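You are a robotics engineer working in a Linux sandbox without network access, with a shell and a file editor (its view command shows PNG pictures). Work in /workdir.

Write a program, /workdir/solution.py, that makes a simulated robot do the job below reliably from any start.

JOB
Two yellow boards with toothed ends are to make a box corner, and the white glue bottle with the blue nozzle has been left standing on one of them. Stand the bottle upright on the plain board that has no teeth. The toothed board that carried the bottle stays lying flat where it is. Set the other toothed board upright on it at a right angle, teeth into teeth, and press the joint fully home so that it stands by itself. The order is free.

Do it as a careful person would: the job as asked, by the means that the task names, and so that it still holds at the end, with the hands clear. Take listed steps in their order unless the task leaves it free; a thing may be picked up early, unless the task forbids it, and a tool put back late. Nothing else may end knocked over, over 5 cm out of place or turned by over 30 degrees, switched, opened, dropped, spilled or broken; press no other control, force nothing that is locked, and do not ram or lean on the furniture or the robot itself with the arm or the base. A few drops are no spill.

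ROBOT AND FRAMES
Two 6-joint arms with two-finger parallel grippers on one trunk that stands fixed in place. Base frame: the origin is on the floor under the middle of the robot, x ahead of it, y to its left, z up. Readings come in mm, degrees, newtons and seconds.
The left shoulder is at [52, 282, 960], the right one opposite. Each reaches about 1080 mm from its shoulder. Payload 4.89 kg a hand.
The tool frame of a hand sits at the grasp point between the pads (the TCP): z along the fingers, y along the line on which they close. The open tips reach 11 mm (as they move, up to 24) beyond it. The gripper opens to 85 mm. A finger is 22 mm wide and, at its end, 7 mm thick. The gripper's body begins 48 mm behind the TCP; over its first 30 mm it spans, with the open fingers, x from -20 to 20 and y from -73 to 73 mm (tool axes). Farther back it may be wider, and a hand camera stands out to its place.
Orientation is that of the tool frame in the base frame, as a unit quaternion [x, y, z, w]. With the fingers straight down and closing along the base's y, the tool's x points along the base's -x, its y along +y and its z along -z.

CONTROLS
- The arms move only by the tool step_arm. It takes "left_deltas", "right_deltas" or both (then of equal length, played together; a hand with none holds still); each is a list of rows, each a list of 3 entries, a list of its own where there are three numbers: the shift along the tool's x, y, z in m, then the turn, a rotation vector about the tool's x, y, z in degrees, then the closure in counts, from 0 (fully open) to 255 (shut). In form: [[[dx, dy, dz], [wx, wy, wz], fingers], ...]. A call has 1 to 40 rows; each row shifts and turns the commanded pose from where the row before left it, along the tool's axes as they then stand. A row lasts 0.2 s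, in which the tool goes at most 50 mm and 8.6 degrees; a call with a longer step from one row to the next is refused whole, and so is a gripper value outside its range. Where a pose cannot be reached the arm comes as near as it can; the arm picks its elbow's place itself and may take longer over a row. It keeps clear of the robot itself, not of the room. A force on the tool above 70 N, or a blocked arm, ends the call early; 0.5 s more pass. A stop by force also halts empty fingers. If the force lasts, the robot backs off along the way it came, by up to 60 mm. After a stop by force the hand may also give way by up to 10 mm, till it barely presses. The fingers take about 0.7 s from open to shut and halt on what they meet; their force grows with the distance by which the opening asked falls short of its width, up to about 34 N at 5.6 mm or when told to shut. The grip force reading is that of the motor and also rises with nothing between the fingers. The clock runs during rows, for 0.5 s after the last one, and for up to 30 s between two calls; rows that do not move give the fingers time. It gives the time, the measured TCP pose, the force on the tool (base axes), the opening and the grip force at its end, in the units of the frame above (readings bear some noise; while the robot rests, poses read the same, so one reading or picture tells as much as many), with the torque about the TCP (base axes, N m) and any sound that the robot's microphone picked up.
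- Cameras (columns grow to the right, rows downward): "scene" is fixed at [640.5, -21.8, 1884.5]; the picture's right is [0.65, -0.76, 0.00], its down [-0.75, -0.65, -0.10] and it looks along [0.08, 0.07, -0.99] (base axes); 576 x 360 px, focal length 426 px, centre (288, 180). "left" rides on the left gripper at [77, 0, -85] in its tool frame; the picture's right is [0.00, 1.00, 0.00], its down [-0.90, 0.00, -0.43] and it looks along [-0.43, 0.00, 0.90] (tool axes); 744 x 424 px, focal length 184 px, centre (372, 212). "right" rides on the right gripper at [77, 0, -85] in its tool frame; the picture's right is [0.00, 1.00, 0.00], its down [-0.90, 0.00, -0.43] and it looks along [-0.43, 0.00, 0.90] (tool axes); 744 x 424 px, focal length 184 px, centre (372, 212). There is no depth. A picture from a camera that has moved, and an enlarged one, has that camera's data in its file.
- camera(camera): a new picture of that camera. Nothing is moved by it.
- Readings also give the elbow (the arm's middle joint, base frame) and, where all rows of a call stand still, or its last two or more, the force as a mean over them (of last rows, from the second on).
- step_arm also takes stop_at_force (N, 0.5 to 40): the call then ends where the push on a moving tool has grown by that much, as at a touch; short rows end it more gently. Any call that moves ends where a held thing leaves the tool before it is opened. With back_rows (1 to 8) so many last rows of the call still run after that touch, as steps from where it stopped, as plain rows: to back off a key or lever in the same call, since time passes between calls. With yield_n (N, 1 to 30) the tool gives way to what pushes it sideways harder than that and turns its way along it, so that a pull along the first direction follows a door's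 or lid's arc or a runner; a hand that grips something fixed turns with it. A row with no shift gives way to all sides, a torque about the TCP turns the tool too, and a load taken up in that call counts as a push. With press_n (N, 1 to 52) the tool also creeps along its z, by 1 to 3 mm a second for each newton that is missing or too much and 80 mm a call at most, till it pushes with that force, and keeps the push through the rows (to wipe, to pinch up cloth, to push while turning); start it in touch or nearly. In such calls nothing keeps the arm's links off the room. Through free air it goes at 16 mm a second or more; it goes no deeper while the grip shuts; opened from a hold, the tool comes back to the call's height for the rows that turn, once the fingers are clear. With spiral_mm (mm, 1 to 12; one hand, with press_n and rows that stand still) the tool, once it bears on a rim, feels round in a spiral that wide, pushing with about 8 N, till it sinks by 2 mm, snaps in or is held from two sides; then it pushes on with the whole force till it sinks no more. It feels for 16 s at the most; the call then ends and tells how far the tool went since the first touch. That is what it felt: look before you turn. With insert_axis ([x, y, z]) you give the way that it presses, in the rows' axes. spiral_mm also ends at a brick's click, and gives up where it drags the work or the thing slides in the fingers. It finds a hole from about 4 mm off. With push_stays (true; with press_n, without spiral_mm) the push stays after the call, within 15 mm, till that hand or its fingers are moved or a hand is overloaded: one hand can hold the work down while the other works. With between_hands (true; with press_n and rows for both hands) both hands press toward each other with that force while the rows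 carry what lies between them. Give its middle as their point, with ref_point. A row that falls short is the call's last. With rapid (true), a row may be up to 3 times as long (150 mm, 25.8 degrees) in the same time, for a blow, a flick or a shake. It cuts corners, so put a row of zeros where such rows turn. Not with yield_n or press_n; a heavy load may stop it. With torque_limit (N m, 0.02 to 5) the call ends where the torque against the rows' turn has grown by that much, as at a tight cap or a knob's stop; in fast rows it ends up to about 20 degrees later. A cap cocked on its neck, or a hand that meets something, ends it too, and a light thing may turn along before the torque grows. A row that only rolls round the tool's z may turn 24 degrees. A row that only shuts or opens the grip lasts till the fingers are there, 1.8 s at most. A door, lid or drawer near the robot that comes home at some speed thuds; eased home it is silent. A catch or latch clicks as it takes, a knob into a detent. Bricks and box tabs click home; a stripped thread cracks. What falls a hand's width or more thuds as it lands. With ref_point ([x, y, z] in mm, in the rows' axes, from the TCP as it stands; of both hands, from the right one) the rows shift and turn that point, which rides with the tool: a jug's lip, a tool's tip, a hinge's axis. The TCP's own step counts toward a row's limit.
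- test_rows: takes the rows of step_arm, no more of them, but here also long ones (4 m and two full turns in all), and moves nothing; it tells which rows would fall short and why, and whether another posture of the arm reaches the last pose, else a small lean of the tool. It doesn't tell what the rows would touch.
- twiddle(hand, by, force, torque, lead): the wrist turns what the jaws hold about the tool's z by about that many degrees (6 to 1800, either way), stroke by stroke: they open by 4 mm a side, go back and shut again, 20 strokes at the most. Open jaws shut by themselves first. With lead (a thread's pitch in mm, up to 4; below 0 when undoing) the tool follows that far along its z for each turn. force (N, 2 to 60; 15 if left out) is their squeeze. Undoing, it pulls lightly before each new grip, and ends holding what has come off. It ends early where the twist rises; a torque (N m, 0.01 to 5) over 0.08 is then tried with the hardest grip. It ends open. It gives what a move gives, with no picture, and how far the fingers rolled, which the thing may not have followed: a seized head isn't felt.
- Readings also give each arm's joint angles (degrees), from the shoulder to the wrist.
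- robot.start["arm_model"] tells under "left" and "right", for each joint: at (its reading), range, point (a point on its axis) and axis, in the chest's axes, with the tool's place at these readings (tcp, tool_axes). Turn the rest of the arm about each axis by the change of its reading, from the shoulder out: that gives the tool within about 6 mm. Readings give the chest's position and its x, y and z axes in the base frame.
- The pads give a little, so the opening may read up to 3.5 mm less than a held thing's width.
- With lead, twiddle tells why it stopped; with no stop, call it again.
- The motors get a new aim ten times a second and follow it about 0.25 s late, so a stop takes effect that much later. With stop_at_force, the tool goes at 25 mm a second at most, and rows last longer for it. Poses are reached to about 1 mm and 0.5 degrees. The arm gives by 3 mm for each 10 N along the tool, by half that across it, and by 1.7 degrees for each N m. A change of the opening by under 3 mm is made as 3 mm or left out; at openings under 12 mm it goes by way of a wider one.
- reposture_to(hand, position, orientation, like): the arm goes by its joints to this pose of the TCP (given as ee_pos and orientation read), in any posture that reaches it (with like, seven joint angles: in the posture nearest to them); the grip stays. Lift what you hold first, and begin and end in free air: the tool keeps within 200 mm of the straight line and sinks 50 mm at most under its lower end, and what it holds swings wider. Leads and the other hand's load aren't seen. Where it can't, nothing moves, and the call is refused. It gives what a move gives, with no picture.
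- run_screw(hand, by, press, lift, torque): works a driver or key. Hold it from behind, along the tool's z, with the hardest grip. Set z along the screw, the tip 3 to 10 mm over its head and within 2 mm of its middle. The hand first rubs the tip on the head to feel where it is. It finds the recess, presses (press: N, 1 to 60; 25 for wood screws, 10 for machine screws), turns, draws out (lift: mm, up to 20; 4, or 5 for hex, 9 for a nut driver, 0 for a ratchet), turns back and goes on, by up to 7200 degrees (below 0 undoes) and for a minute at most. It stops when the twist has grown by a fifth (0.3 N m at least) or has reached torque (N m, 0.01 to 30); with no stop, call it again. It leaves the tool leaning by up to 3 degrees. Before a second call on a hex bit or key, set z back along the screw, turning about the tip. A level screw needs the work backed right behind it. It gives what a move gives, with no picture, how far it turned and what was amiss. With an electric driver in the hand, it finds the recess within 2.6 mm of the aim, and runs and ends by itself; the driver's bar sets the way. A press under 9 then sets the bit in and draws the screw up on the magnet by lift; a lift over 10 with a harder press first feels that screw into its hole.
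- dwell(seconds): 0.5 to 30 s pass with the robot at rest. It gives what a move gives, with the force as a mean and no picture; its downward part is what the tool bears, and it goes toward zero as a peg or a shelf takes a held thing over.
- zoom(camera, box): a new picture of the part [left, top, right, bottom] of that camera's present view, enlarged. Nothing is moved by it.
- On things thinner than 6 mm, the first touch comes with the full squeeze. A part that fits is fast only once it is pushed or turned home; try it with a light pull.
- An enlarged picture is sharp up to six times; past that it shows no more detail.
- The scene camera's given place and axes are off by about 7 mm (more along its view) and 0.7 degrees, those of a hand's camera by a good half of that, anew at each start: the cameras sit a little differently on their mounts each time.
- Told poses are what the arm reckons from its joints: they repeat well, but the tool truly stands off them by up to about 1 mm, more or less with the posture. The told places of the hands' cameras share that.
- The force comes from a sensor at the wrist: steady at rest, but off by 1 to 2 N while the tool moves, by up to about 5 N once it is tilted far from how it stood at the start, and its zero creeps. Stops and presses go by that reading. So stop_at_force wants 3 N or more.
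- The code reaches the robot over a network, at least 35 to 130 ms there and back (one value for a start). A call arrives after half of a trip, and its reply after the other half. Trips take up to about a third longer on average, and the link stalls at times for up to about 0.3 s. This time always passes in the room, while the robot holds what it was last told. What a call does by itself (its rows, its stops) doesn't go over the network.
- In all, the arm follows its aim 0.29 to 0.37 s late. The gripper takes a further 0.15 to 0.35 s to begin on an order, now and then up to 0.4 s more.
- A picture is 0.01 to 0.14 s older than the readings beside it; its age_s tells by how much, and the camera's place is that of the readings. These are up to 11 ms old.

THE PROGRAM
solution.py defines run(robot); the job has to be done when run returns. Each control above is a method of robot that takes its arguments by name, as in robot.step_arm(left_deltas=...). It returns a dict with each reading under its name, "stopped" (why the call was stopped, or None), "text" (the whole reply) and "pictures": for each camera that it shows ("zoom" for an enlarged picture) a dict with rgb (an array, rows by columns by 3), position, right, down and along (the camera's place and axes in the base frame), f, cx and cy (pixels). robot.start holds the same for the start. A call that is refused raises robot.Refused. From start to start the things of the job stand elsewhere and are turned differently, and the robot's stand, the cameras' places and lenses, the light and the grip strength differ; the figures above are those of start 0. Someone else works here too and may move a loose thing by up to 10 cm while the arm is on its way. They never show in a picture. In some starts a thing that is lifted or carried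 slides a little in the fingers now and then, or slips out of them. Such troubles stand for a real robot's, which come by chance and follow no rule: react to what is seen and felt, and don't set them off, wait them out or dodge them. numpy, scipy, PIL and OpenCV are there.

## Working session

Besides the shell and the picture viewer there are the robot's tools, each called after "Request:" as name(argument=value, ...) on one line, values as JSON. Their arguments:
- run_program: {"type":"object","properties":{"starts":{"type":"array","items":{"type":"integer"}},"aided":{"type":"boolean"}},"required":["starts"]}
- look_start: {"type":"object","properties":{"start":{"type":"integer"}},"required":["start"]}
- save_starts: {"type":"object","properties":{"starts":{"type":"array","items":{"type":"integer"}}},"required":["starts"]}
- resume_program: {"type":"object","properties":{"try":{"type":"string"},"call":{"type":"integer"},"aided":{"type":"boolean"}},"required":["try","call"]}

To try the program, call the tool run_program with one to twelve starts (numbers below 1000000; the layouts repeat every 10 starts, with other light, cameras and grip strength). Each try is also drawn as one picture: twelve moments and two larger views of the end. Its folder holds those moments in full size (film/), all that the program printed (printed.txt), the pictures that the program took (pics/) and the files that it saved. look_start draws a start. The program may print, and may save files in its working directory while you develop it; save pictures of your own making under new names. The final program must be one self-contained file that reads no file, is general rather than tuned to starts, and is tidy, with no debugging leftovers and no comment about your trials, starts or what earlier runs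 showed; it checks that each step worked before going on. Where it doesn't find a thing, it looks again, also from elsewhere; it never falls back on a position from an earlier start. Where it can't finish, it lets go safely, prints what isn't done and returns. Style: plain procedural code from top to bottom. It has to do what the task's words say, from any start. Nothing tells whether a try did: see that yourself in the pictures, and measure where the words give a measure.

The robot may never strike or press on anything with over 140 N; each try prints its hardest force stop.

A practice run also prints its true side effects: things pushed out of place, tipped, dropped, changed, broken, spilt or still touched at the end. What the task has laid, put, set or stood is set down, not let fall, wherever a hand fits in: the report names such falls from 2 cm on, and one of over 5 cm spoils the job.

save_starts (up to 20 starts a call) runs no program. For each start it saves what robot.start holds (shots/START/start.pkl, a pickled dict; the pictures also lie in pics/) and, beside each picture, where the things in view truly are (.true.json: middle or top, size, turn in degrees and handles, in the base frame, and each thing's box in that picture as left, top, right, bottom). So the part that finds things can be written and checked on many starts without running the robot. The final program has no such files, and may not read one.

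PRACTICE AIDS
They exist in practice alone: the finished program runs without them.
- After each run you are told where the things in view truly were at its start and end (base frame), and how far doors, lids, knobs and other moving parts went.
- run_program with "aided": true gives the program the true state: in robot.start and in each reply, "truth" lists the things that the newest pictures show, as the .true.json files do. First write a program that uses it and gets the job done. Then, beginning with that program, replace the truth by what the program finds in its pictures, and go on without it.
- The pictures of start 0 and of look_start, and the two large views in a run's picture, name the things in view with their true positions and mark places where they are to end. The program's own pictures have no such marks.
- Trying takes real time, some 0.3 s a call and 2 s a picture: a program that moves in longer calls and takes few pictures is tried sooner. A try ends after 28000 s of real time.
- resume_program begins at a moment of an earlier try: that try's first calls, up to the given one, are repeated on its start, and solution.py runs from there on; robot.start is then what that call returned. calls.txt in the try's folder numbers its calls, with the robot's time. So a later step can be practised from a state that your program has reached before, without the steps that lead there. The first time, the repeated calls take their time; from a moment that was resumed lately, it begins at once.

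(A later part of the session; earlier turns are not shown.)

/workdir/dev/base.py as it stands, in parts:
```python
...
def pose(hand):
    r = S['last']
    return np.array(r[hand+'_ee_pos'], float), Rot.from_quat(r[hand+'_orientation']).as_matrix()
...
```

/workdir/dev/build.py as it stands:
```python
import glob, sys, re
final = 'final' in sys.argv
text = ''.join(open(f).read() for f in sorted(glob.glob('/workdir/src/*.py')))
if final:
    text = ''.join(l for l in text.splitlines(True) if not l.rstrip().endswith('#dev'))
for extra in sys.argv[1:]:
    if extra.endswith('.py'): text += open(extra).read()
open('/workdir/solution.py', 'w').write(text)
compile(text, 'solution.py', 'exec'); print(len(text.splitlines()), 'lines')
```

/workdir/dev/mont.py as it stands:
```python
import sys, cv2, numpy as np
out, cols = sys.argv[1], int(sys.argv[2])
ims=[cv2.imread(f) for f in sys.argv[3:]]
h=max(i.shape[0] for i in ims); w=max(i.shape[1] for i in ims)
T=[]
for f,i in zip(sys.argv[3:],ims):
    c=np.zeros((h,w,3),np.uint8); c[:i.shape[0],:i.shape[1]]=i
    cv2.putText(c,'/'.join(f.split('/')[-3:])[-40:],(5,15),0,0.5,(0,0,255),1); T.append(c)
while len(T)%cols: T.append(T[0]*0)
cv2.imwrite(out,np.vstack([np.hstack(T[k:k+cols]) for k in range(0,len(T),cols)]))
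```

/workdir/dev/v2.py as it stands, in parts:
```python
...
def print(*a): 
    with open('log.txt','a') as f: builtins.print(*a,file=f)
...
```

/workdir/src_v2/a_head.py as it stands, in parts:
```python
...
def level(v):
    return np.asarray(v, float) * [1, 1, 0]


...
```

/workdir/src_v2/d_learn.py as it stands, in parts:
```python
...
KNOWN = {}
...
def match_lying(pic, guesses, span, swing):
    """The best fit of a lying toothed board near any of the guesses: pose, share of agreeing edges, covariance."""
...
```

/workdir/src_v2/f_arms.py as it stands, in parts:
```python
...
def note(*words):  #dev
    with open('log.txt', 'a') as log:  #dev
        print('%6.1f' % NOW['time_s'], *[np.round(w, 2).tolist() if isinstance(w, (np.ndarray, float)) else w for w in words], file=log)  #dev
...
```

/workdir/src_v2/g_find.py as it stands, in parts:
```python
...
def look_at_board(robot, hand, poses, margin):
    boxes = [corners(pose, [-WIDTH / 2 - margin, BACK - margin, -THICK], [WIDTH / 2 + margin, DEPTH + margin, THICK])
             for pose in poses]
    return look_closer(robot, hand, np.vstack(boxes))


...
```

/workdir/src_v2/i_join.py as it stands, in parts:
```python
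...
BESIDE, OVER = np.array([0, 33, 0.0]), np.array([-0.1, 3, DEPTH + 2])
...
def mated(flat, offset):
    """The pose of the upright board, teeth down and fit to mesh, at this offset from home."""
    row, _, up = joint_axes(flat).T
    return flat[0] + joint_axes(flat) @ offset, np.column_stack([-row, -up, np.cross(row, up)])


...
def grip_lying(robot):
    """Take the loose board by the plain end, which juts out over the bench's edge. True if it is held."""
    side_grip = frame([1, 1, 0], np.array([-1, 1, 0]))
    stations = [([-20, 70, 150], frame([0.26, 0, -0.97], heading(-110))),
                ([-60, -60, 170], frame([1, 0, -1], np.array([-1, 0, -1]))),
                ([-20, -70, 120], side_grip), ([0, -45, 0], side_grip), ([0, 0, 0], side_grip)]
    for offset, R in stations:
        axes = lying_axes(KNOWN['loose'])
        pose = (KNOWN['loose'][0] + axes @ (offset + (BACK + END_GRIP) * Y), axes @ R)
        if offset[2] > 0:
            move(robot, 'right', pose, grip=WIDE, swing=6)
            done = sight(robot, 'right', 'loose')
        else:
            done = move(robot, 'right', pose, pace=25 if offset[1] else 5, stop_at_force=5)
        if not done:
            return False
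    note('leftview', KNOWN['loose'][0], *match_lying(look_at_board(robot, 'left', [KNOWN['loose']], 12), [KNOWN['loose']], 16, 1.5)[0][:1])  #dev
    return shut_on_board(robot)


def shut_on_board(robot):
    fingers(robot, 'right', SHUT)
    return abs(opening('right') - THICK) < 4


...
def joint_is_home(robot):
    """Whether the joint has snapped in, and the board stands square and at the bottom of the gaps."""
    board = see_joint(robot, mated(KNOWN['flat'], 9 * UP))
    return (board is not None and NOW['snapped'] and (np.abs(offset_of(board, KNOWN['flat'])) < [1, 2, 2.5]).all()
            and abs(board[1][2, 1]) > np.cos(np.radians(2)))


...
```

View /workdir/runs/017_start40/film.png

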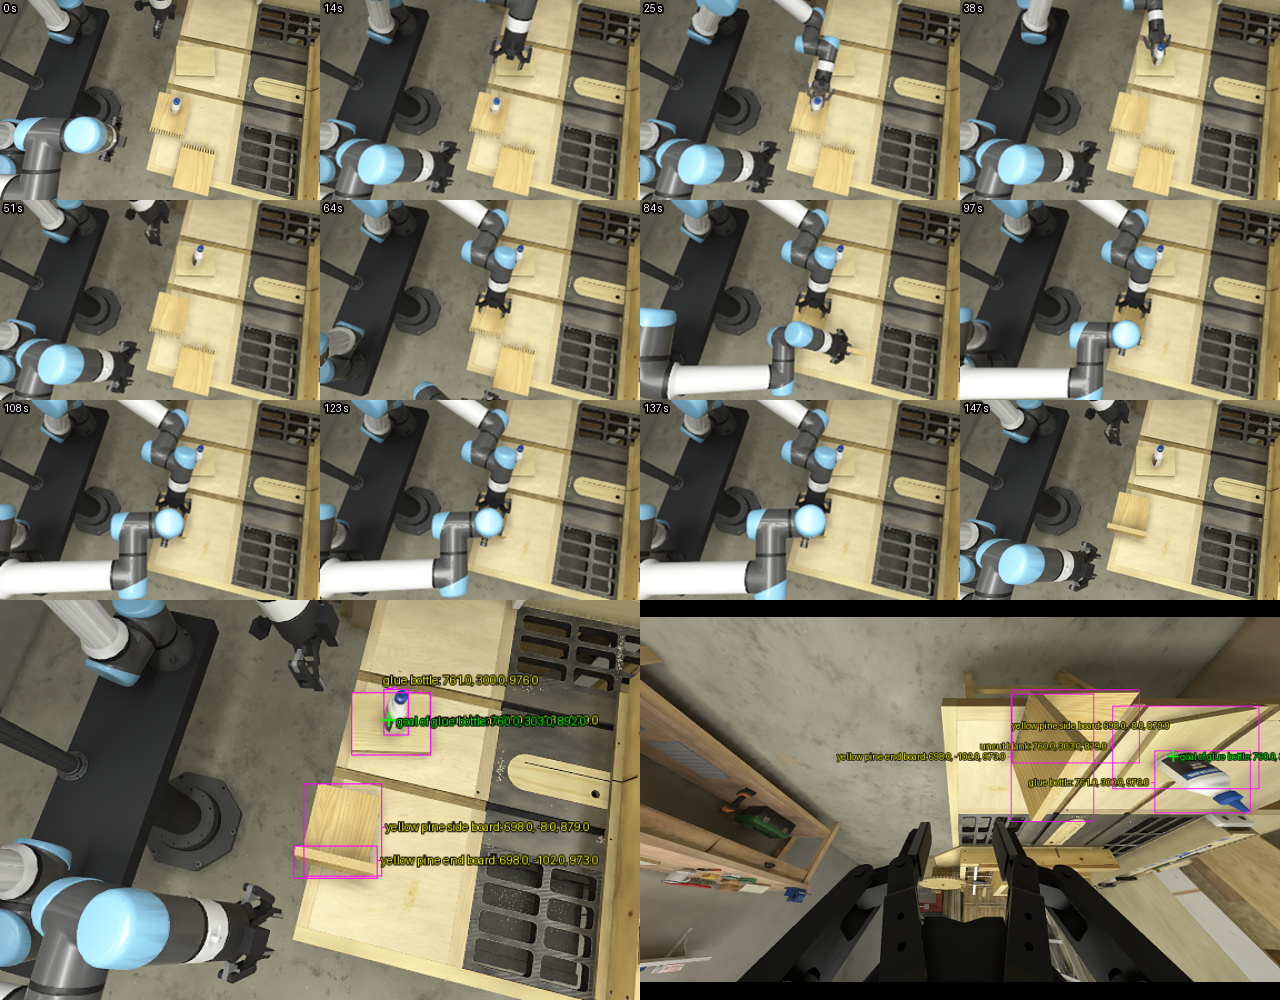

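```bash
cd /workdir && for s in 40 39 42; do echo == $s; grep -E "joint|heard|move right|upright" runs/017_start$s/log.txt | tail -48 | head -44| cut -c1-170; done
```

```text
== 40
  98.0 upright [0.08, 31.83, 0.47] -> [0.03, 32.16, 0.19] [0.01, -0.22, -0.43] 0.92 71.5 depth 29.31
  99.7 move right [697.2, -134.7, 1068.7] off [0.3, 0.2, -0.46] [0.0, 0.11, -0.0] F [-0.1, 0.3, -4.2] w 19.2 
  99.7 upright [0.04, 31.96, 22.59] -> [0.02, 31.59, 23.2] [-0.01, -0.21, -0.44] 0.91 100.0 depth 29.92
  99.7 joint [-0.3, 31.89, 22.89] flat [698.2, -104.26, 880.26] 0.93
 103.0 move right [697.5, -106.5, 1068.9] off [0.44, -0.69, 0.04] [-0.0, 0.0, 0.0] F [0.0, -0.6, -3.8] w 19.2 
 103.0 upright [-0.54, 3.69, 23.09] -> [-0.61, 3.64, 22.97] [-0.02, -0.35, -0.39] 0.91 97.0 depth 29.8
 103.0 joint [-0.65, 3.45, 22.89] flat [698.17, -104.46, 880.33] 0.84
 104.9 move right [697.2, -105.4, 1066.6] off [0.25, 0.65, -0.45] [-0.0, -0.0, 0.0] F [-0.2, -0.5, -3.8] w 18.8 
 104.9 upright [-0.34, 2.35, 20.59] -> [-0.51, 2.55, 20.54] [-0.02, -0.4, -0.32] 0.89 91.77 depth 29.75
 104.9 joint [-0.49, 2.64, 20.57] flat [698.18, -104.36, 880.31] 0.88
 106.6 move right [697.8, -106.7, 1067.8] off [-0.13, -0.87, 0.71] [-0.14, 0.07, -0.33] F [-0.2, 0.4, -4.2] w 18.8 
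 106.6 upright [0.23, 4.27, 21.76] -> [0.53, 4.05, 21.36] [-0.13, 0.44, -0.49] 0.91 97.0 depth 29.34
 106.6 joint [0.6, 4.09, 21.34] flat [698.24, -104.31, 880.33] 0.9
 108.5 move right [697.4, -105.8, 1067.4] off [0.17, 0.21, -0.11] [-0.02, -0.02, -0.13] F [-0.1, -0.1, -3.8] w 18.8 
 108.5 upright [-0.34, 2.85, 20.94] -> [-0.47, 2.68, 21.2] [0.0, -0.25, 0.04] 0.93 98.5 depth 29.61
 108.5 joint [-0.58, 2.53, 21.24] flat [698.14, -104.46, 880.3] 0.85
 110.3 move right [696.6, -106.0, 1067.2] off [-0.32, 0.26, -0.01] [0.0, -0.0, -0.0] F [0.4, -0.4, -3.5] w 18.8 
 110.3 upright [0.22, 2.74, 21.04] -> [0.29, 2.84, 20.83] [0.01, 0.03, -0.02] 0.93 92.5 depth 29.4
 110.3 joint [0.42, 2.97, 20.81] flat [698.26, -104.32, 880.32] 0.89
 112.2 move right [696.6, -106.0, 1067.2] off [-0.52, 0.03, -0.24] [-0.0, 0.0, -0.0] F [0.2, -0.4, -3.5] w 18.8 
 112.2 upright [0.42, 2.97, 20.81] -> [0.44, 3.03, 20.85] [0.01, 0.06, -0.1] 0.91 91.0 depth 29.44
 112.2 joint [0.43, 2.94, 20.84] flat [698.26, -104.42, 880.33] 0.86
 114.0 move right [697.6, -105.7, 1067.7] off [0.47, 0.37, 0.29] [-0.0, 0.0, 0.0] F [0.1, 0.3, -3.7] w 18.8 
 114.0 upright [-0.57, 2.63, 21.34] -> [-0.7, 2.61, 21.72] [0.03, -0.22, 0.06] 0.91 97.0 depth 29.83
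 114.0 joint [-0.79, 2.66, 21.77] flat [698.18, -104.37, 880.29] 0.85
 115.9 move right [696.8, -107.0, 1066.6] off [-0.11, -0.96, -0.38] [-0.0, -0.0, 0.0] F [-0.1, -0.1, -3.7] w 18.8 
 115.9 upright [0.0, 3.96, 20.67] -> [-0.09, 3.94, 20.41] [0.03, -0.25, 0.14] 0.94 97.0 depth 29.56
 115.9 joint [-0.07, 3.88, 20.37] flat [698.2, -104.43, 880.32] 0.86
 118.5 move right [697.0, -106.9, 1061.9] off [0.2, 0.1, 0.3] [0.0, -0.0, -0.0] F [-0.5, -0.2, -3.9] w 18.8 
 118.5 upright [-0.26, 3.79, 15.67] -> [-0.42, 3.88, 15.43] [0.12, -0.14, 0.07] 0.92 70.0 depth 29.33
 118.5 joint [-0.29, 4.46, 15.45] flat [698.32, -103.85, 880.31] 0.93
 120.9 move right [697.2, -106.6, 1055.3] off [0.2, 0.3, -0.15] [-0.0, -0.0, -0.0] F [0.0, -0.3, -3.7] w 18.8 
 120.9 upright [-0.48, 4.17, 8.85] -> [-0.17, 4.26, 8.63] [0.16, -0.03, 0.06] 0.9 46.4 depth 29.11
 120.9 joint [-0.2, 3.64, 8.6] flat [698.29, -104.48, 880.34] 0.95
 122.7 move right [696.7, -102.8, 1054.7] off [-0.51, -0.04, -0.6] [-0.11, -0.0, -0.0] F [0.2, -0.5, -3.8] w 18.8 
 122.7 upright [0.31, 0.17, 8.0] -> [0.32, 0.14, 8.23] [0.07, -0.12, 0.1] 0.87 43.13 depth 29.34
 122.7 joint [0.31, 0.25, 8.23] flat [698.29, -104.37, 880.33] 0.97
 127.0 heard: snap
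 127.0 move right [697.9, -101.8, 1046.8] off [1.2, 1.0, 16.1] [0.57, -0.11, 0.46] F [-2.4, -1.6, -0.7] w 18.8 stopped in row 17 (right hand): the force on the tool chang
 128.4 move right [697.9, -101.8, 1046.8] off [0.0, 0.0, 0.0] [-0.0, -0.0, 0.11] F [-0.3, -0.4, -0.2] w 50.4 
 129.5 move right [697.4, -105.0, 1041.9] off [-0.52, -0.52, 0.09] [-0.23, -0.23, -0.14] F [-0.3, 0.5, 0.2] w 50.4 
 133.9 move right [698.0, -104.4, 1026.4] off [0.08, 0.08, 24.59] [0.34, 0.11, -0.14] F [1.5, 0.0, 3.3] w 50.4 stopped in row 19 (right hand): the force on the tool chang
 135.8 move right [697.2, -104.6, 1110.7] off [-0.72, -0.12, -0.11] [-0.11, 0.11, 0.32] F [-0.8, 0.2, -0.6] w 50.4 
 135.8 upright [0.0, -0.0, 9.0] -> [-1.11, -1.05, 0.1] [0.01, 0.0, 0.33] 0.93 26.57 depth -34.79
== 39
 103.5 upright [-0.24, 32.12, 0.22] -> [-0.15, 32.52, 0.08] [0.12, 0.08, -0.08] 0.92 67.5 depth 29.92
 105.2 move right [697.6, -135.1, 1068.2] off [0.3, 0.0, 0.23] [-0.0, 0.0, 0.11] F [-0.2, 0.5, -4.0] w 18.9 
 105.2 upright [-0.46, 32.52, 23.28] -> [-0.38, 32.08, 23.47] [0.07, 0.06, -0.02] 0.99 117.5 depth 30.11
 105.2 joint [-0.32, 32.28, 23.32] flat [697.16, -103.17, 879.52] 0.92
 108.7 move right [697.3, -105.7, 1068.0] off [-0.06, 0.12, 0.07] [-0.0, -0.0, 0.0] F [-0.5, -0.9, -3.7] w 18.9 
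 108.7 upright [-0.04, 2.88, 23.12] -> [-0.13, 2.8, 23.3] [0.08, 0.05, 0.0] 0.98 117.0 depth 30.29
 108.7 joint [-0.15, 2.53, 23.28] flat [697.14, -103.43, 879.53] 0.91
 110.6 move right [697.5, -105.7, 1065.7] off [0.25, 0.47, -0.07] [-0.0, -0.0, 0.0] F [-0.5, 0.0, -3.4] w 18.9 
 110.6 upright [-0.35, 2.53, 20.98] -> [-0.26, 2.77, 20.86] [0.1, -0.07, -0.0] 0.96 101.5 depth 30.16
 110.6 joint [-0.27, 2.67, 20.88] flat [697.13, -103.53, 879.51] 0.91
 113.3 move right [697.4, -105.5, 1064.0] off [-0.1, 0.2, 3.3] [-0.0, -0.0, 0.0] F [-0.7, 0.3, 3.8] w 18.9 
 113.3 upright [-0.17, 2.47, 19.18] -> [-0.45, 2.62, 18.95] [0.14, -0.04, -0.05] 0.9 86.5 depth 29.94
 113.3 joint [-0.46, 2.66, 18.99] flat [697.11, -103.49, 879.47] 0.89
 115.0 move right [697.4, -105.6, 1064.4] off [0.0, -0.1, -3.66] [-0.0, 0.11, -0.0] F [-0.7, 0.3, -3.5] w 18.9 
 115.0 upright [-0.13, 2.76, 19.39] -> [-0.2, 2.89, 19.45] [0.16, 0.05, -0.06] 0.94 93.0 depth 30.0
 115.0 joint [-0.28, 2.8, 19.4] flat [697.03, -103.58, 879.52] 0.87
 116.7 move right [697.9, -105.7, 1069.0] off [0.5, -0.1, 0.95] [0.0, -0.11, 0.0] F [-0.3, 0.5, -3.7] w 18.9 
 116.7 upright [-1.11, 2.9, 24.0] -> [-0.72, 2.59, 24.26] [0.18, 0.15, -0.11] 0.93 105.5 depth 30.25
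 116.7 joint [-0.73, 2.67, 24.26] flat [697.01, -103.5, 879.51] 0.89
 118.7 move right [696.7, -106.2, 1065.6] off [-0.32, -0.17, -0.19] [0.0, 0.0, 0.0] F [-0.9, 0.3, -3.5] w 18.9 
 118.7 upright [0.47, 3.17, 20.86] -> [0.51, 3.34, 20.68] [0.18, 0.1, -0.09] 0.96 103.54 depth 30.07
 118.7 joint [0.68, 3.3, 20.68] flat [697.18, -103.54, 879.52] 0.89
 120.8 move right [696.7, -106.2, 1065.6] off [-0.53, -0.3, -0.37] [0.0, -0.0, 0.0] F [-0.9, 0.5, -3.4] w 18.9 
 120.8 upright [0.68, 3.3, 20.68] -> [0.67, 3.26, 20.68] [0.18, 0.09, -0.11] 0.96 107.0 depth 30.08
 120.8 joint [0.68, 3.3, 20.68] flat [697.19, -103.5, 879.52] 0.9
 122.7 move right [697.1, -105.3, 1066.3] off [-0.13, 0.6, 0.33] [-0.0, -0.0, 0.0] F [-0.8, 0.5, -3.5] w 18.9 
 122.7 upright [0.28, 2.4, 21.38] -> [0.16, 2.4, 21.44] [0.2, 0.03, -0.07] 0.96 103.46 depth 30.14
 122.7 joint [0.14, 2.37, 21.47] flat [697.16, -103.53, 879.49] 0.92
 125.3 move right [697.4, -105.3, 1061.1] off [0.3, -0.0, -0.2] [-0.0, -0.0, -0.0] F [-0.9, 0.6, -3.4] w 18.9 
 125.3 upright [-0.16, 2.37, 16.27] -> [-0.32, 2.49, 16.01] [0.27, 0.06, -0.07] 0.95 75.0 depth 29.89
 125.3 joint [-0.26, 2.47, 15.99] flat [697.22, -103.55, 879.52] 0.85
 127.8 move right [697.7, -105.2, 1054.3] off [0.3, 0.1, 0.19] [0.0, 0.0, -0.0] F [0.0, 0.8, -3.3] w 18.9 
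 127.8 upright [-0.57, 2.37, 9.19] -> [-0.42, 2.57, 8.96] [0.3, 0.13, -0.11] 0.93 46.5 depth 29.66
 127.8 joint [-0.35, 2.54, 8.98] flat [697.29, -103.58, 879.5] 0.93
 129.4 move right [697.3, -102.6, 1053.8] off [-0.4, -0.14, -0.5] [-0.11, -0.0, -0.0] F [-0.1, -0.3, -3.1] w 18.9 
 129.4 upright [0.04, 0.27, 8.48] -> [0.07, 0.1, 8.56] [0.21, 0.08, -0.06] 0.96 50.5 depth 29.75
 129.4 joint [0.05, 0.2, 8.57] flat [697.27, -103.49, 879.5] 0.97
 133.8 heard: snap
 133.8 move right [697.9, -103.0, 1044.6] off [0.6, -0.4, 14.8] [0.11, -0.34, 0.12] F [-1.5, 1.8, -2.0] w 18.9 stopped in row 17 (right hand): the force on the tool chang
 135.3 move right [697.9, -103.0, 1044.6] off [0.0, 0.0, 0.0] [0.0, 0.0, 0.0] F [-0.3, 0.8, 0.8] w 50.4 
 136.4 move right [697.3, -102.7, 1041.5] off [-0.13, 0.85, 0.53] [0.0, -0.11, 0.14] F [-0.4, 0.6, 0.1] w 50.4 
 140.9 move right [698.7, -103.4, 1026.7] off [1.27, 0.15, 25.73] [0.11, 0.0, -0.32] F [1.4, 1.6, 3.6] w 50.4 stopped in row 19 (right hand): the force on the tool change
 142.7 move right [696.2, -103.7, 1109.6] off [-1.23, -0.15, -0.37] [-0.34, -0.0, 0.14] F [-0.2, 0.6, -0.2] w 50.4 
 142.7 upright [-0.0, -0.0, 9.0] -> [-0.84, 0.69, 0.13] [0.03, 0.04, 0.11] 0.98 30.0 depth -34.49
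== 42
 107.2 upright [0.37, 32.83, 0.47] -> [0.44, 32.87, 0.45] [0.07, -0.06, -0.23] 0.92 72.5 depth 30.47
 108.9 move right [746.5, -136.5, 1067.1] off [0.3, -0.4, 0.2] [-0.0, 0.0, -0.0] F [-0.6, 0.1, -3.7] w 18.6 
 108.9 upright [0.12, 33.27, 23.25] -> [0.33, 32.76, 23.49] [0.02, -0.13, -0.16] 0.95 111.5 depth 30.7
 108.9 joint [0.46, 32.94, 23.05] flat [747.01, -102.68, 879.3] 0.94
 112.2 move right [747.0, -106.6, 1066.6] off [-0.17, -0.04, -0.52] [0.0, 0.0, -0.11] F [-0.4, -0.2, -3.7] w 18.6 
 112.2 upright [0.06, 3.04, 22.53] -> [-0.25, 2.97, 22.67] [0.01, -0.09, -0.14] 0.97 114.5 depth 30.84
 112.2 joint [-0.24, 2.86, 22.66] flat [747.02, -102.79, 879.31] 0.91
 114.1 move right [747.1, -106.4, 1065.6] off [0.24, 0.34, 0.61] [-0.0, 0.0, -0.0] F [-0.4, 0.0, -3.5] w 18.6 
 114.1 upright [-0.33, 2.66, 21.66] -> [-0.35, 2.94, 21.34] [0.02, -0.19, -0.13] 0.93 102.57 depth 30.52
 114.1 joint [-0.35, 2.92, 21.34] flat [747.02, -102.81, 879.3] 0.92
 117.1 move right [747.2, -106.4, 1063.3] off [0.1, 0.0, 2.7] [-0.0, -0.0, 0.11] F [-0.3, 0.2, 3.2] w 18.6 
 117.1 upright [-0.45, 2.92, 19.04] -> [-0.56, 2.88, 19.22] [0.03, -0.14, -0.17] 0.92 95.16 depth 30.7
 117.1 joint [-0.51, 2.95, 19.22] flat [747.08, -102.74, 879.31] 0.91
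 118.7 move right [747.3, -106.4, 1063.7] off [0.1, 0.0, -3.43] [0.0, 0.0, -0.11] F [-0.6, -0.1, -3.6] w 18.6 
 118.7 upright [-0.61, 2.95, 19.62] -> [-0.37, 3.0, 19.53] [0.05, -0.06, -0.27] 0.96 105.96 depth 30.61
 118.7 joint [-0.37, 2.97, 19.52] flat [747.08, -102.77, 879.32] 0.88
 120.4 move right [747.5, -106.4, 1068.0] off [0.2, 0.0, 0.77] [-0.0, -0.0, 0.11] F [0.0, 0.3, -3.4] w 18.6 
 120.4 upright [-0.57, 2.97, 23.82] -> [-0.64, 2.85, 23.73] [0.05, -0.12, -0.18] 0.97 115.5 depth 30.52
 120.4 joint [-0.7, 2.83, 23.75] flat [747.02, -102.79, 879.3] 0.89
 122.3 move right [746.2, -106.7, 1065.5] off [-0.45, -0.14, 0.2] [0.0, 0.0, -0.11] F [-0.1, 0.0, -3.6] w 18.6 
 122.3 upright [0.6, 3.14, 21.25] -> [0.59, 3.39, 21.44] [0.06, -0.06, -0.2] 0.94 103.5 depth 30.71
 122.3 joint [0.63, 3.42, 21.41] flat [747.06, -102.76, 879.33] 0.93
 124.1 move right [746.3, -106.7, 1065.2] off [-0.38, -0.42, 0.06] [-0.0, 0.0, -0.0] F [0.0, -0.2, -3.8] w 18.6 
 124.1 upright [0.53, 3.42, 21.11] -> [0.54, 3.4, 21.14] [0.09, -0.04, -0.22] 0.89 93.0 depth 30.74
 124.1 joint [0.54, 3.37, 21.17] flat [747.06, -102.79, 879.3] 0.94
 125.9 move right [746.8, -106.1, 1064.8] off [0.11, 0.23, -0.28] [-0.0, -0.0, 0.0] F [0.2, -0.1, -3.7] w 18.6 
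 125.9 upright [0.04, 2.77, 20.77] -> [-0.06, 2.6, 20.54] [0.09, -0.09, -0.25] 0.98 103.0 depth 30.51
 125.9 joint [-0.06, 2.62, 20.52] flat [747.06, -102.77, 879.32] 0.95
 128.5 move right [747.3, -105.9, 1059.7] off [0.5, 0.2, -0.1] [-0.0, -0.0, 0.11] F [0.1, 0.1, -3.1] w 18.6 
 128.5 upright [-0.56, 2.42, 15.41] -> [-0.4, 2.51, 15.19] [0.18, -0.19, -0.14] 0.96 74.46 depth 30.29
 128.5 joint [-0.21, 2.43, 15.2] flat [747.25, -102.86, 879.32] 0.88
 130.8 move right [747.0, -105.8, 1053.7] off [-0.3, 0.1, 0.2] [0.0, 0.0, -0.11] F [-0.7, -0.3, -3.5] w 18.6 
 130.8 upright [0.1, 2.34, 9.2] -> [0.03, 2.12, 9.14] [0.24, -0.0, -0.31] 0.99 49.0 depth 30.22
 130.8 joint [0.01, 2.11, 9.14] flat [747.23, -102.87, 879.32] 0.96
 132.4 move right [747.0, -103.4, 1053.5] off [-0.01, 0.09, -0.2] [-0.23, -0.11, 0.11] F [-0.2, -0.6, -3.0] w 18.6 
 132.4 upright [-0.32, 0.37, 8.94] -> [-0.01, 0.33, 8.95] [0.06, -0.0, -0.18] 0.95 48.5 depth 30.24
 132.4 joint [-0.09, 0.41, 8.93] flat [747.14, -102.79, 879.33] 0.98
 136.8 heard: snap
 136.8 move right [747.2, -103.9, 1044.8] off [0.2, -0.5, 15.3] [0.34, -0.46, 0.12] F [-0.5, 0.9, -2.2] w 18.6 stopped in row 17 (right hand): the force on the tool chang
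 138.2 move right [747.2, -103.9, 1044.8] off [0.0, 0.0, 0.0] [0.0, 0.0, 0.0] F [-0.7, -0.1, 0.4] w 50.5 
 139.3 move right [747.0, -102.3, 1041.0] off [-0.02, 0.61, 0.2] [-0.0, -0.11, -0.06] F [-0.3, -0.5, 0.8] w 50.5 
 143.8 move right [747.6, -102.6, 1026.5] off [0.58, 0.31, 25.7] [0.0, 0.0, -0.06] F [-0.2, -0.1, 2.7] w 50.5 stopped in row 20 (right hand): the force on the tool change
 145.7 move right [747.5, -103.3, 1109.1] off [0.48, -0.39, -0.7] [-0.11, 0.23, -0.06] F [-0.5, 0.0, -0.5] w 50.5 
 145.7 upright [0.0, 0.0, 9.0] -> [-0.67, 0.65, 0.05] [0.02, -0.01, 0.14] 0.94 27.0 depth -34.25
```

```bash
cd /workdir && python3 - <<'E'
s=open('src/i_join.py').read()
a=s.index("    note('leftview'"); b=s.index("def shut_on_board")
s=s[:a]+'''    pose, share, _ = match_lying(look_at_board(robot, 'left', [KNOWN['loose']], 12), [KNOWN['loose']], 16, 1.5)
    note('leftview', pose[0] - KNOWN['loose'][0], share)  #dev
    unmoved = share > 0.6 and np.linalg.norm(level(pose[0] - KNOWN['loose'][0])) < 10
    fit_to_mesh = KNOWN['loose'][1][:, 0] @ mated(KNOWN['flat'], BESIDE)[1][:, 0] > 0
    return unmoved and fit_to_mesh and shut_on_board(robot)


'''+s[b:]
s=s.replace("< [1, 2, 2.5]).all()","< 2.5).all()")
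open('src/i_join.py','w').write(s)
E
python3 dev/build.py
```

```text
1208 lines
```

Request:
run_program(starts=[43,44,45,46,47,48,49,50,51,52,53,54])

```text
start 43: the program ran to its end; ended at 70 s after 100 calls; force stops 0; side effects: none; picture: runs/018_start43/film.png
truly, at the start (base frame, mm): glue bottle middle [710.0, 30.0, 976.0], turned -90.0 degrees; uncut blank middle [762.0, 277.0, 879.0], turned -152.0 degrees; yellow pine side board middle [697.0, -10.0, 879.0], turned -90.0 degrees
truly, at the end (base frame, mm): glue bottle middle [710.0, 30.0, 976.0], turned -90.0 degrees; uncut blank middle [762.0, 277.0, 879.0], turned -152.0 degrees; yellow pine side board middle [697.0, -10.0, 879.0], turned -90.0 degrees; yellow pine end board middle [865.0, -233.0, 879.0], turned 90.0 degrees
Not done: the bottle is not seen standing on the plain board.
Not done: the toothed boards are not joined.

start 44: the program ran to its end; ended at 205 s after 166 calls; force stops 0; side effects: none; picture: runs/018_start44/film.png
truly, at the start (base frame, mm): glue bottle middle [660.0, -20.0, 976.0], turned -90.0 degrees; uncut blank middle [744.0, 406.0, 879.0], turned -60.0 degrees; yellow pine side board middle [647.0, -60.0, 879.0], turned -90.0 degrees; yellow pine end board middle [815.0, -283.0, 879.0], turned 90.0 degrees
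truly, at the end (base frame, mm): glue bottle middle [745.0, 406.0, 976.0], turned -65.0 degrees; uncut blank middle [744.0, 406.0, 879.0], turned -60.0 degrees; yellow pine side board middle [647.0, -60.0, 879.0], turned -90.0 degrees; yellow pine end board middle [648.0, -153.0, 973.0], turned -90.0 degrees

start 45: the program ran to its end; ended at 172 s after 143 calls; force stops 0; side effects: none; picture: runs/018_start45/film.png
truly, at the start (base frame, mm): glue bottle middle [710.0, -20.0, 976.0], turned -90.0 degrees; uncut blank middle [745.0, 256.0, 879.0], turned 89.0 degrees; yellow pine side board middle [697.0, -60.0, 879.0], turned -90.0 degrees; yellow pine end board middle [865.0, -283.0, 879.0], turned 90.0 degrees
truly, at the end (base frame, mm): glue bottle middle [746.0, 257.0, 976.0], turned -74.0 degrees; uncut blank middle [745.0, 256.0, 879.0], turned 89.0 degrees; yellow pine side board middle [698.0, -60.0, 879.0], turned -90.0 degrees; yellow pine end board middle [698.0, -153.0, 973.0], turned -90.0 degrees

start 46: the program ran to its end; ended at 151 s after 123 calls; force stops 0; side effects: none; picture: runs/018_start46/film.png
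truly, at the start (base frame, mm): glue bottle middle [760.0, 80.0, 976.0], turned -90.0 degrees; uncut blank middle [863.0, 329.0, 879.0], turned 109.0 degrees; yellow pine side board middle [747.0, 40.0, 879.0], turned -90.0 degrees
truly, at the end (base frame, mm): glue bottle middle [861.0, 335.0, 976.0], turned -68.0 degrees; uncut blank middle [863.0, 329.0, 879.0], turned 109.0 degrees; yellow pine side board middle [748.0, 41.0, 879.0], turned -90.0 degrees; yellow pine end board middle [748.0, -53.0, 973.0], turned -90.0 degrees

start 47: the program ran to its end; ended at 158 s after 136 calls; force stops 0; side effects: none; picture: runs/018_start47/film.png
truly, at the start (base frame, mm): glue bottle middle [710.0, 30.0, 976.0], turned -90.0 degrees; uncut blank middle [854.0, 377.0, 879.0], turned 51.0 degrees; yellow pine side board middle [697.0, -10.0, 879.0], turned -90.0 degrees
truly, at the end (base frame, mm): glue bottle middle [858.0, 381.0, 976.0], turned -65.0 degrees; uncut blank middle [854.0, 377.0, 879.0], turned 52.0 degrees; yellow pine side board middle [698.0, -10.0, 879.0], turned -90.0 degrees; yellow pine end board middle [698.0, -103.0, 973.0], turned -90.0 degrees

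start 48: the program ran to its end; ended at 158 s after 120 calls; force stops 0; side effects: none; picture: runs/018_start48/film.png
truly, at the start (base frame, mm): glue bottle middle [760.0, 80.0, 976.0], turned -90.0 degrees; uncut blank middle [822.0, 318.0, 879.0], turned 52.0 degrees; yellow pine side board middle [747.0, 40.0, 879.0], turned -90.0 degrees
truly, at the end (base frame, mm): glue bottle middle [823.0, 314.0, 976.0], turned -69.0 degrees; uncut blank middle [822.0, 318.0, 879.0], turned 52.0 degrees; yellow pine side board middle [747.0, 40.0, 879.0], turned -90.0 degrees; yellow pine end board middle [747.0, -53.0, 973.0], turned -90.0 degrees

start 49: the program ran to its end; ended at 147 s after 110 calls; force stops 0; side effects: none; picture: runs/018_start49/film.png
truly, at the start (base frame, mm): glue bottle middle [710.0, 30.0, 976.0], turned -90.0 degrees; uncut blank middle [761.0, 308.0, 879.0], turned -148.0 degrees; yellow pine side board middle [697.0, -10.0, 879.0], turned -90.0 degrees; yellow pine end board middle [865.0, -233.0, 879.0], turned 90.0 degrees
truly, at the end (base frame, mm): glue bottle middle [756.0, 307.0, 976.0], turned -70.0 degrees; uncut blank middle [761.0, 308.0, 879.0], turned -148.0 degrees; yellow pine side board middle [697.0, -10.0, 879.0], turned -90.0 degrees; yellow pine end board middle [697.0, -103.0, 973.0], turned -90.0 degrees

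start 50: the program ran to its end; ended at 148 s after 112 calls; force stops 0; side effects: none; picture: runs/018_start50/film.png
truly, at the start (base frame, mm): glue bottle middle [710.0, 30.0, 976.0], turned -90.0 degrees; uncut blank middle [760.0, 303.0, 879.0], turned 12.0 degrees; yellow pine side board middle [697.0, -10.0, 879.0], turned -90.0 degrees
truly, at the end (base frame, mm): glue bottle middle [757.0, 305.0, 976.0], turned -71.0 degrees; uncut blank middle [760.0, 303.0, 879.0], turned 12.0 degrees; yellow pine side board middle [698.0, -10.0, 879.0], turned -90.0 degrees; yellow pine end board middle [698.0, -103.0, 973.0], turned -90.0 degrees

start 51: the program ran to its end; ended at 151 s after 122 calls; force stops 0; side effects: none; picture: runs/018_start51/film.png
truly, at the start (base frame, mm): glue bottle middle [710.0, -20.0, 976.0], turned -90.0 degrees; uncut blank middle [798.0, 259.0, 879.0], turned 178.0 degrees; yellow pine side board middle [697.0, -60.0, 879.0], turned -90.0 degrees; yellow pine end board middle [865.0, -283.0, 879.0], turned 90.0 degrees
truly, at the end (base frame, mm): glue bottle middle [802.0, 258.0, 976.0], turned -74.0 degrees; uncut blank middle [798.0, 259.0, 879.0], turned 178.0 degrees; yellow pine side board middle [697.0, -60.0, 879.0], turned -90.0 degrees; yellow pine end board middle [697.0, -154.0, 973.0], turned -90.0 degrees

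start 52: the program ran to its end; ended at 188 s after 153 calls; force stops 0; side effects: none; picture: runs/018_start52/film.png
truly, at the start (base frame, mm): glue bottle middle [760.0, 30.0, 976.0], turned -90.0 degrees; uncut blank middle [809.0, 482.0, 879.0], turned -72.0 degrees; yellow pine side board middle [747.0, -10.0, 879.0], turned -90.0 degrees
truly, at the end (base frame, mm): glue bottle middle [811.0, 483.0, 976.0], turned -57.0 degrees; uncut blank middle [809.0, 482.0, 879.0], turned -72.0 degrees; yellow pine side board middle [748.0, -9.0, 879.0], turned -90.0 degrees; yellow pine end board middle [748.0, -103.0, 973.0], turned -90.0 degrees

start 53: the program ran to its end; ended at 146 s after 108 calls; force stops 0; side effects: none; picture: runs/018_start53/film.png
truly, at the start (base frame, mm): glue bottle middle [710.0, 30.0, 976.0], turned -90.0 degrees; uncut blank middle [762.0, 277.0, 879.0], turned -152.0 degrees; yellow pine side board middle [697.0, -10.0, 879.0], turned -90.0 degrees
truly, at the end (base frame, mm): glue bottle middle [761.0, 277.0, 976.0], turned -77.0 degrees; uncut blank middle [762.0, 277.0, 879.0], turned -152.0 degrees; yellow pine side board middle [697.0, -10.0, 879.0], turned -90.0 degrees; yellow pine end board middle [697.0, -103.0, 973.0], turned -90.0 degrees

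start 54: the program ran to its end; ended at 143 s after 120 calls; force stops 0; side effects: none; picture: runs/018_start54/film.png
truly, at the start (base frame, mm): glue bottle middle [660.0, -20.0, 976.0], turned -90.0 degrees; uncut blank middle [744.0, 406.0, 879.0], turned -60.0 degrees; yellow pine side board middle [647.0, -60.0, 879.0], turned -90.0 degrees; yellow pine end board middle [815.0, -283.0, 879.0], turned 90.0 degrees
truly, at the end (base frame, mm): glue bottle middle [741.0, 413.0, 976.0], turned -62.0 degrees; uncut blank middle [744.0, 406.0, 879.0], turned -60.0 degrees; yellow pine side board middle [648.0, -59.0, 879.0], turned -90.0 degrees; yellow pine end board middle [648.0, -152.0, 973.0], turned -90.0 degrees
```

```bash
cd /workdir; python3 dev/scan.py 018
```

```text
018_start43  False False 66.4 surv 12 srch 2 sight 0.61 plain 0.09 bmis 0.00 [] up 0.00 nj 0 fl 0.00  [] [] stops []
018_start44  True True 204.6 surv 5 srch 2 sight 0.72 plain 0.83 bmis 0.61 ['28s -6', '47s -5', '64s -31'] up 0.83 nj 7 fl 0.80 [-0.07, 0.4, 0.08] [] ['snap'] stops []
018_start45  True True 171.3 surv 4 srch 2 sight 0.81 plain 0.85 bmis 0.28 [] up 0.79 nj 9 fl 0.76 [-0.05, 0.44, 0.08] ['129s z24:-24 x-0 r+0'] ['snap'] stops []
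018_start46  True True 150.9 surv 3 srch 2 sight 0.80 plain 0.67 bmis 0.29 [] up 0.82 nj 11 fl 0.86 [-0.04, 0.5, 0.01] ['87s z3:-4 x-1 r-0', '103s z22:-16 x+1 r+0', '115s z24:-5 x-1 r-0'] ['snap'] stops []
018_start47  True True 157.3 surv 3 srch 2 sight 0.80 plain 0.86 bmis 0.21 [] up 0.94 nj 17 fl 0.91 [-0.1, 0.41, 0.06] ['90s z3:-4 x-2 r-0', '92s z4:-4 x-15 r-0'] ['snap'] stops []
018_start48  True True 157.9 surv 3 srch 2 sight 0.82 plain 0.83 bmis 0.23 ['35s -4'] up 0.91 nj 12 fl 0.88 [-0.09, 0.54, 0.05] ['92s z4:-5 x-2 r-0'] ['snap'] stops []
018_start49  True True 146.2 surv 3 srch 2 sight 0.81 plain 0.88 bmis 0.21 [] up 0.88 nj 7 fl 0.91 [-0.05, 0.33, 0.22] [] ['snap'] stops []
018_start50  True True 147.3 surv 3 srch 2 sight 0.81 plain 0.66 bmis 0.31 [] up 0.80 nj 8 fl 0.83 [-0.03, 0.36, 0.1] [] ['snap'] stops []
018_start51  True True 150.8 surv 3 srch 2 sight 0.78 plain 0.82 bmis 0.29 [] up 0.81 nj 13 fl 0.84 [-0.03, 0.39, 0.04] ['88s z3:-4 x+0 r-0'] ['snap'] stops []
018_start52  True True 188.0 surv 4 srch 2 sight 0.78 plain 0.79 bmis 0.46 ['39s -33', '70s -5'] up 0.79 nj 9 fl 0.83 [-0.17, 0.54, -0.12] ['127s z3:-4 x-2 r-1', '143s z24:-24 x+0 r-0'] ['snap'] stops []
018_start53  True True 145.5 surv 3 srch 2 sight 0.80 plain 0.75 bmis 0.25 ['30s -12'] up 0.90 nj 6 fl 0.86 [-0.09, 0.51, 0.09] [] ['snap'] stops []
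018_start54  True True 143.1 surv 3 srch 2 sight 0.79 plain 0.82 bmis 0.21 [] up 0.88 nj 8 fl 0.95 [-0.08, -0.22, 0.11] ['91s z3:-3 x-1 r-1'] ['snap'] stops []
```

```bash
cd /workdir && cut -c1-200 runs/018_start43/log.txt | head -70; ls runs/018_start43/pics | grep png | head -30
```

```text
   1.8 move right [619.5, -249.8, 1200.3] off [-0.5, 0.2, 0.3] [0.02, 0.04, -0.11] F [-0.1, -0.6, -0.8] w 85.1 
   3.5 move left [599.9, 220.3, 1230.0] off [-0.1, 0.3, 0.0] [0.13, 0.1, -0.09] F [-0.6, 0.7, -0.2] w 85.1 
   3.5 first spot [700.6, 33.77, 890.04]
   3.5    shares [0.7, 0.63]
   3.5 search left flat 0.32 [686.0, -106.0, 880.48] 0.7 [698.66, -110.44, 875.15] -89.9 1.0
   6.0 move right [620.0, -249.6, 1200.2] off [0.0, 0.4, 0.2] [0.02, 0.04, -0.11] F [0.0, -0.6, -0.8] w 85.1 
   6.0    shares [0.93, 0.41, 0.87, 0.44]
   6.0 search right loose 0.38 [882.0, -138.0, 871.7] 0.93 [865.36, -140.53, 881.15] 90.16 1.0
   6.0    shares [0.61, 0.58]
   6.0 sight left flat 0.61 [696.5, -107.34, 871.15] est [695.45, -106.72, 870.71] -89.88 1.0 mount [-0.03, 0.05, -0.03, 0.45, 0.35, 0.38]
   9.3 move left [600.1, 219.5, 1230.2] off [0.1, -0.5, 0.2] [0.13, 0.1, -0.09] F [-0.8, 0.8, -0.4] w 85.1 
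   9.3 plain left [1050.0, -608.0, 870.71] -> [1036.36, -606.04, 871.01] -148.92 0.19
   9.3 plain left [1044.0, 798.0, 870.71] -> [1063.89, 800.06, 870.76] 120.08 0.15
   9.3 plain left [780.0, 298.0, 870.71] -> [759.22, 277.36, 870.39] -150.57 0.2
   9.3 survey None None
  14.3 move left [679.6, 370.6, 1199.6] off [-0.4, 0.6, -0.4] [-0.24, -0.06, 0.09] F [-0.3, 0.0, -0.1] w 85.1 
  14.3 plain left [702.0, 244.0, 870.71] -> [700.05, 243.68, 869.97] 102.28 0.11
  14.3 plain left [1098.0, -276.0, 870.71] -> [1102.54, -269.13, 870.43] -94.8 0.17
  14.3 plain left [780.0, 298.0, 870.71] -> [759.66, 277.41, 870.95] -149.04 0.15
  14.3 survey None [711.59, 17.58, 876.24]
  20.0 move left [560.4, 129.4, 1239.7] off [0.4, -0.6, -0.3] [0.17, -0.15, 0.01] F [-0.2, 1.3, -0.1] w 85.1 
  20.0 plain left [1100.0, 530.0, 870.71] -> [1092.55, 529.62, 874.22] -90.15 0.5
  20.0 plain left [1100.0, 620.0, 870.71] -> [1096.01, 621.88, 872.17] 89.7 0.54
  20.0 plain left [780.0, 298.0, 870.71] -> [759.14, 276.55, 870.93] -151.98 0.57
  20.0 survey None None
  24.8 move left [599.7, 219.8, 1229.6] off [-0.3, -0.2, -0.4] [-0.13, 0.32, 0.09] F [-0.7, 0.5, -0.2] w 85.1 
  24.8 plain left [1048.0, -610.0, 870.71] -> [1036.12, -608.57, 870.76] -148.95 0.21
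  24.8 plain left [610.0, 172.0, 870.71] -> [606.11, 169.58, 870.44] 125.23 0.12
  24.8 plain left [780.0, 298.0, 870.71] -> [759.19, 277.7, 870.94] -150.26 0.2
  24.8 survey None None
  29.9 move left [680.5, 370.4, 1200.2] off [0.5, 0.4, 0.2] [-0.11, -0.06, -0.01] F [-0.7, 0.1, 0.0] w 85.1 
  29.9 plain left [702.0, 246.0, 870.71] -> [699.97, 244.15, 870.08] 102.21 0.12
  29.9 plain left [1098.0, -276.0, 870.71] -> [1102.66, -268.84, 870.13] -94.61 0.13
  29.9 plain left [780.0, 298.0, 870.71] -> [759.52, 276.84, 871.41] -149.42 0.17
  29.9 survey None [711.75, 17.42, 876.05]
  35.8 move left [559.9, 129.8, 1239.7] off [-0.1, -0.2, -0.3] [0.11, -0.14, 0.23] F [-0.6, 1.4, -0.3] w 85.1 
  35.8 plain left [1100.0, 528.0, 870.71] -> [1092.75, 529.12, 874.3] -90.17 0.48
  35.8 plain left [1102.0, 620.0, 870.71] -> [1096.08, 621.39, 872.18] 89.66 0.53
  35.8 plain left [780.0, 298.0, 870.71] -> [759.37, 276.16, 870.94] -152.01 0.58
  35.8 survey None None
  40.3 move left [600.3, 220.2, 1229.7] off [0.3, 0.2, -0.3] [0.07, -0.37, -0.34] F [-0.5, 0.5, 0.2] w 85.1 
  40.3 plain left [1050.0, -608.0, 870.71] -> [1046.52, -590.06, 870.61] -151.71 0.23
  40.3 plain left [994.0, -598.0, 870.71] -> [973.17, -601.4, 870.76] 136.05 0.15
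  40.3 plain left [780.0, 298.0, 870.71] -> [759.42, 277.21, 870.39] -150.48 0.22
  40.3 survey None [713.46, 22.31, 875.81]
  45.5 move left [679.1, 369.6, 1199.7] off [-0.9, -0.4, -0.3] [-0.11, 0.29, -0.01] F [-0.3, -0.2, 0.0] w 85.1 
  45.5 plain left [702.0, 242.0, 870.71] -> [699.93, 244.33, 870.44] 102.1 0.09
  45.5 plain left [1048.0, -504.0, 870.71] -> [1053.7, -520.0, 871.15] -158.26 0.23
  45.5 plain left [780.0, 298.0, 870.71] -> [759.15, 277.36, 872.04] -149.54 0.17
  45.5 survey None [711.73, 17.59, 876.11]
  51.2 move left [560.8, 129.0, 1239.4] off [0.8, -1.0, -0.6] [-0.15, -0.22, 0.29] F [-0.2, 1.0, 0.1] w 85.1 
  51.2 plain left [1100.0, 528.0, 870.71] -> [1092.99, 528.87, 874.09] -90.19 0.49
  51.2 plain left [1102.0, 620.0, 870.71] -> [1096.72, 621.24, 871.99] 89.65 0.53
  51.2 plain left [780.0, 298.0, 870.71] -> [759.4, 275.84, 871.04] -152.02 0.57
  51.2 survey None None
  55.8 move left [600.5, 220.9, 1230.3] off [0.5, 0.9, 0.3] [0.13, 0.21, -0.09] F [-0.7, 0.2, -0.2] w 85.1 
  55.8 plain left [1042.0, -612.0, 870.71] -> [1062.19, -594.51, 870.28] -151.1 0.22
  55.8 plain left [988.0, -604.0, 870.71] -> [974.07, -601.8, 870.98] 136.27 0.16
  55.8 plain left [780.0, 298.0, 870.71] -> [758.97, 277.48, 871.01] -150.34 0.2
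  55.8 survey None None
  60.8 move left [679.8, 369.4, 1199.8] off [-0.2, -0.6, -0.2] [-0.09, -0.05, -0.24] F [-0.5, 0.0, 0.4] w 85.1 
  60.8 plain left [702.0, 246.0, 870.71] -> [698.24, 245.55, 870.52] 102.03 0.12
  60.8 plain left [1098.0, -276.0, 870.71] -> [1100.88, -268.47, 870.88] -95.08 0.13
  60.8 plain left [780.0, 298.0, 870.71] -> [760.47, 278.18, 870.77] -148.79 0.16
  60.8 survey None [711.47, 17.95, 876.37]
  66.4 move left [561.3, 129.5, 1240.3] off [1.3, -0.5, 0.3] [0.13, -0.03, 0.23] F [-0.6, 1.3, -0.1] w 85.1 
  66.4 plain left [1100.0, 528.0, 870.71] -> [1093.07, 529.35, 874.5] -90.18 0.5
  66.4 plain left [1102.0, 620.0, 870.71] -> [1096.3, 621.63, 872.5] 89.71 0.54
  66.4 plain left [780.0, 298.0, 870.71] -> [759.45, 276.35, 871.02] -152.01 0.58
  66.4 survey None None
000_left.png
000_right.png
000_scene.png
003_left.png
004_zoom.png
007_right.png
008_zoom.png
009_zoom.png
011_left.png
012_zoom.png
013_zoom.png
014_scene.png
015_zoom.png
016_left.png
018_left.png
019_zoom.png
020_zoom.png
021_scene.png
022_zoom.png
023_left.png
024_zoom.png
026_left.png
027_zoom.png
029_zoom.png
030_scene.png
031_zoom.png
032_left.png
033_zoom.png
035_left.png
036_zoom.png
```

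```bash
cd /workdir && R=runs/018_start43/pics; python3 dev/mont.py /tmp/a.png 2 $R/003_left.png $R/004_zoom.png $R/009_zoom.png $R/015_zoom.png $R/016_left.png $R/014_scene.png; python3 -c "
import cv2,glob
for f in sorted(glob.glob('/workdir/runs/018_start43/pics/*.png'))[:14]: print(f[-14:],cv2.imread(f).shape)"
```

```text
s/000_left.png (424, 744, 3)
/000_right.png (424, 744, 3)
/000_scene.png (360, 576, 3)
s/003_left.png (424, 744, 3)
s/004_zoom.png (424, 744, 3)
/007_right.png (424, 744, 3)
s/008_zoom.png (424, 744, 3)
s/009_zoom.png (424, 744, 3)
s/011_left.png (424, 744, 3)
s/012_zoom.png (424, 744, 3)
s/013_zoom.png (424, 744, 3)
/014_scene.png (360, 576, 3)
s/015_zoom.png (424, 744, 3)
s/016_left.png (424, 744, 3)
```

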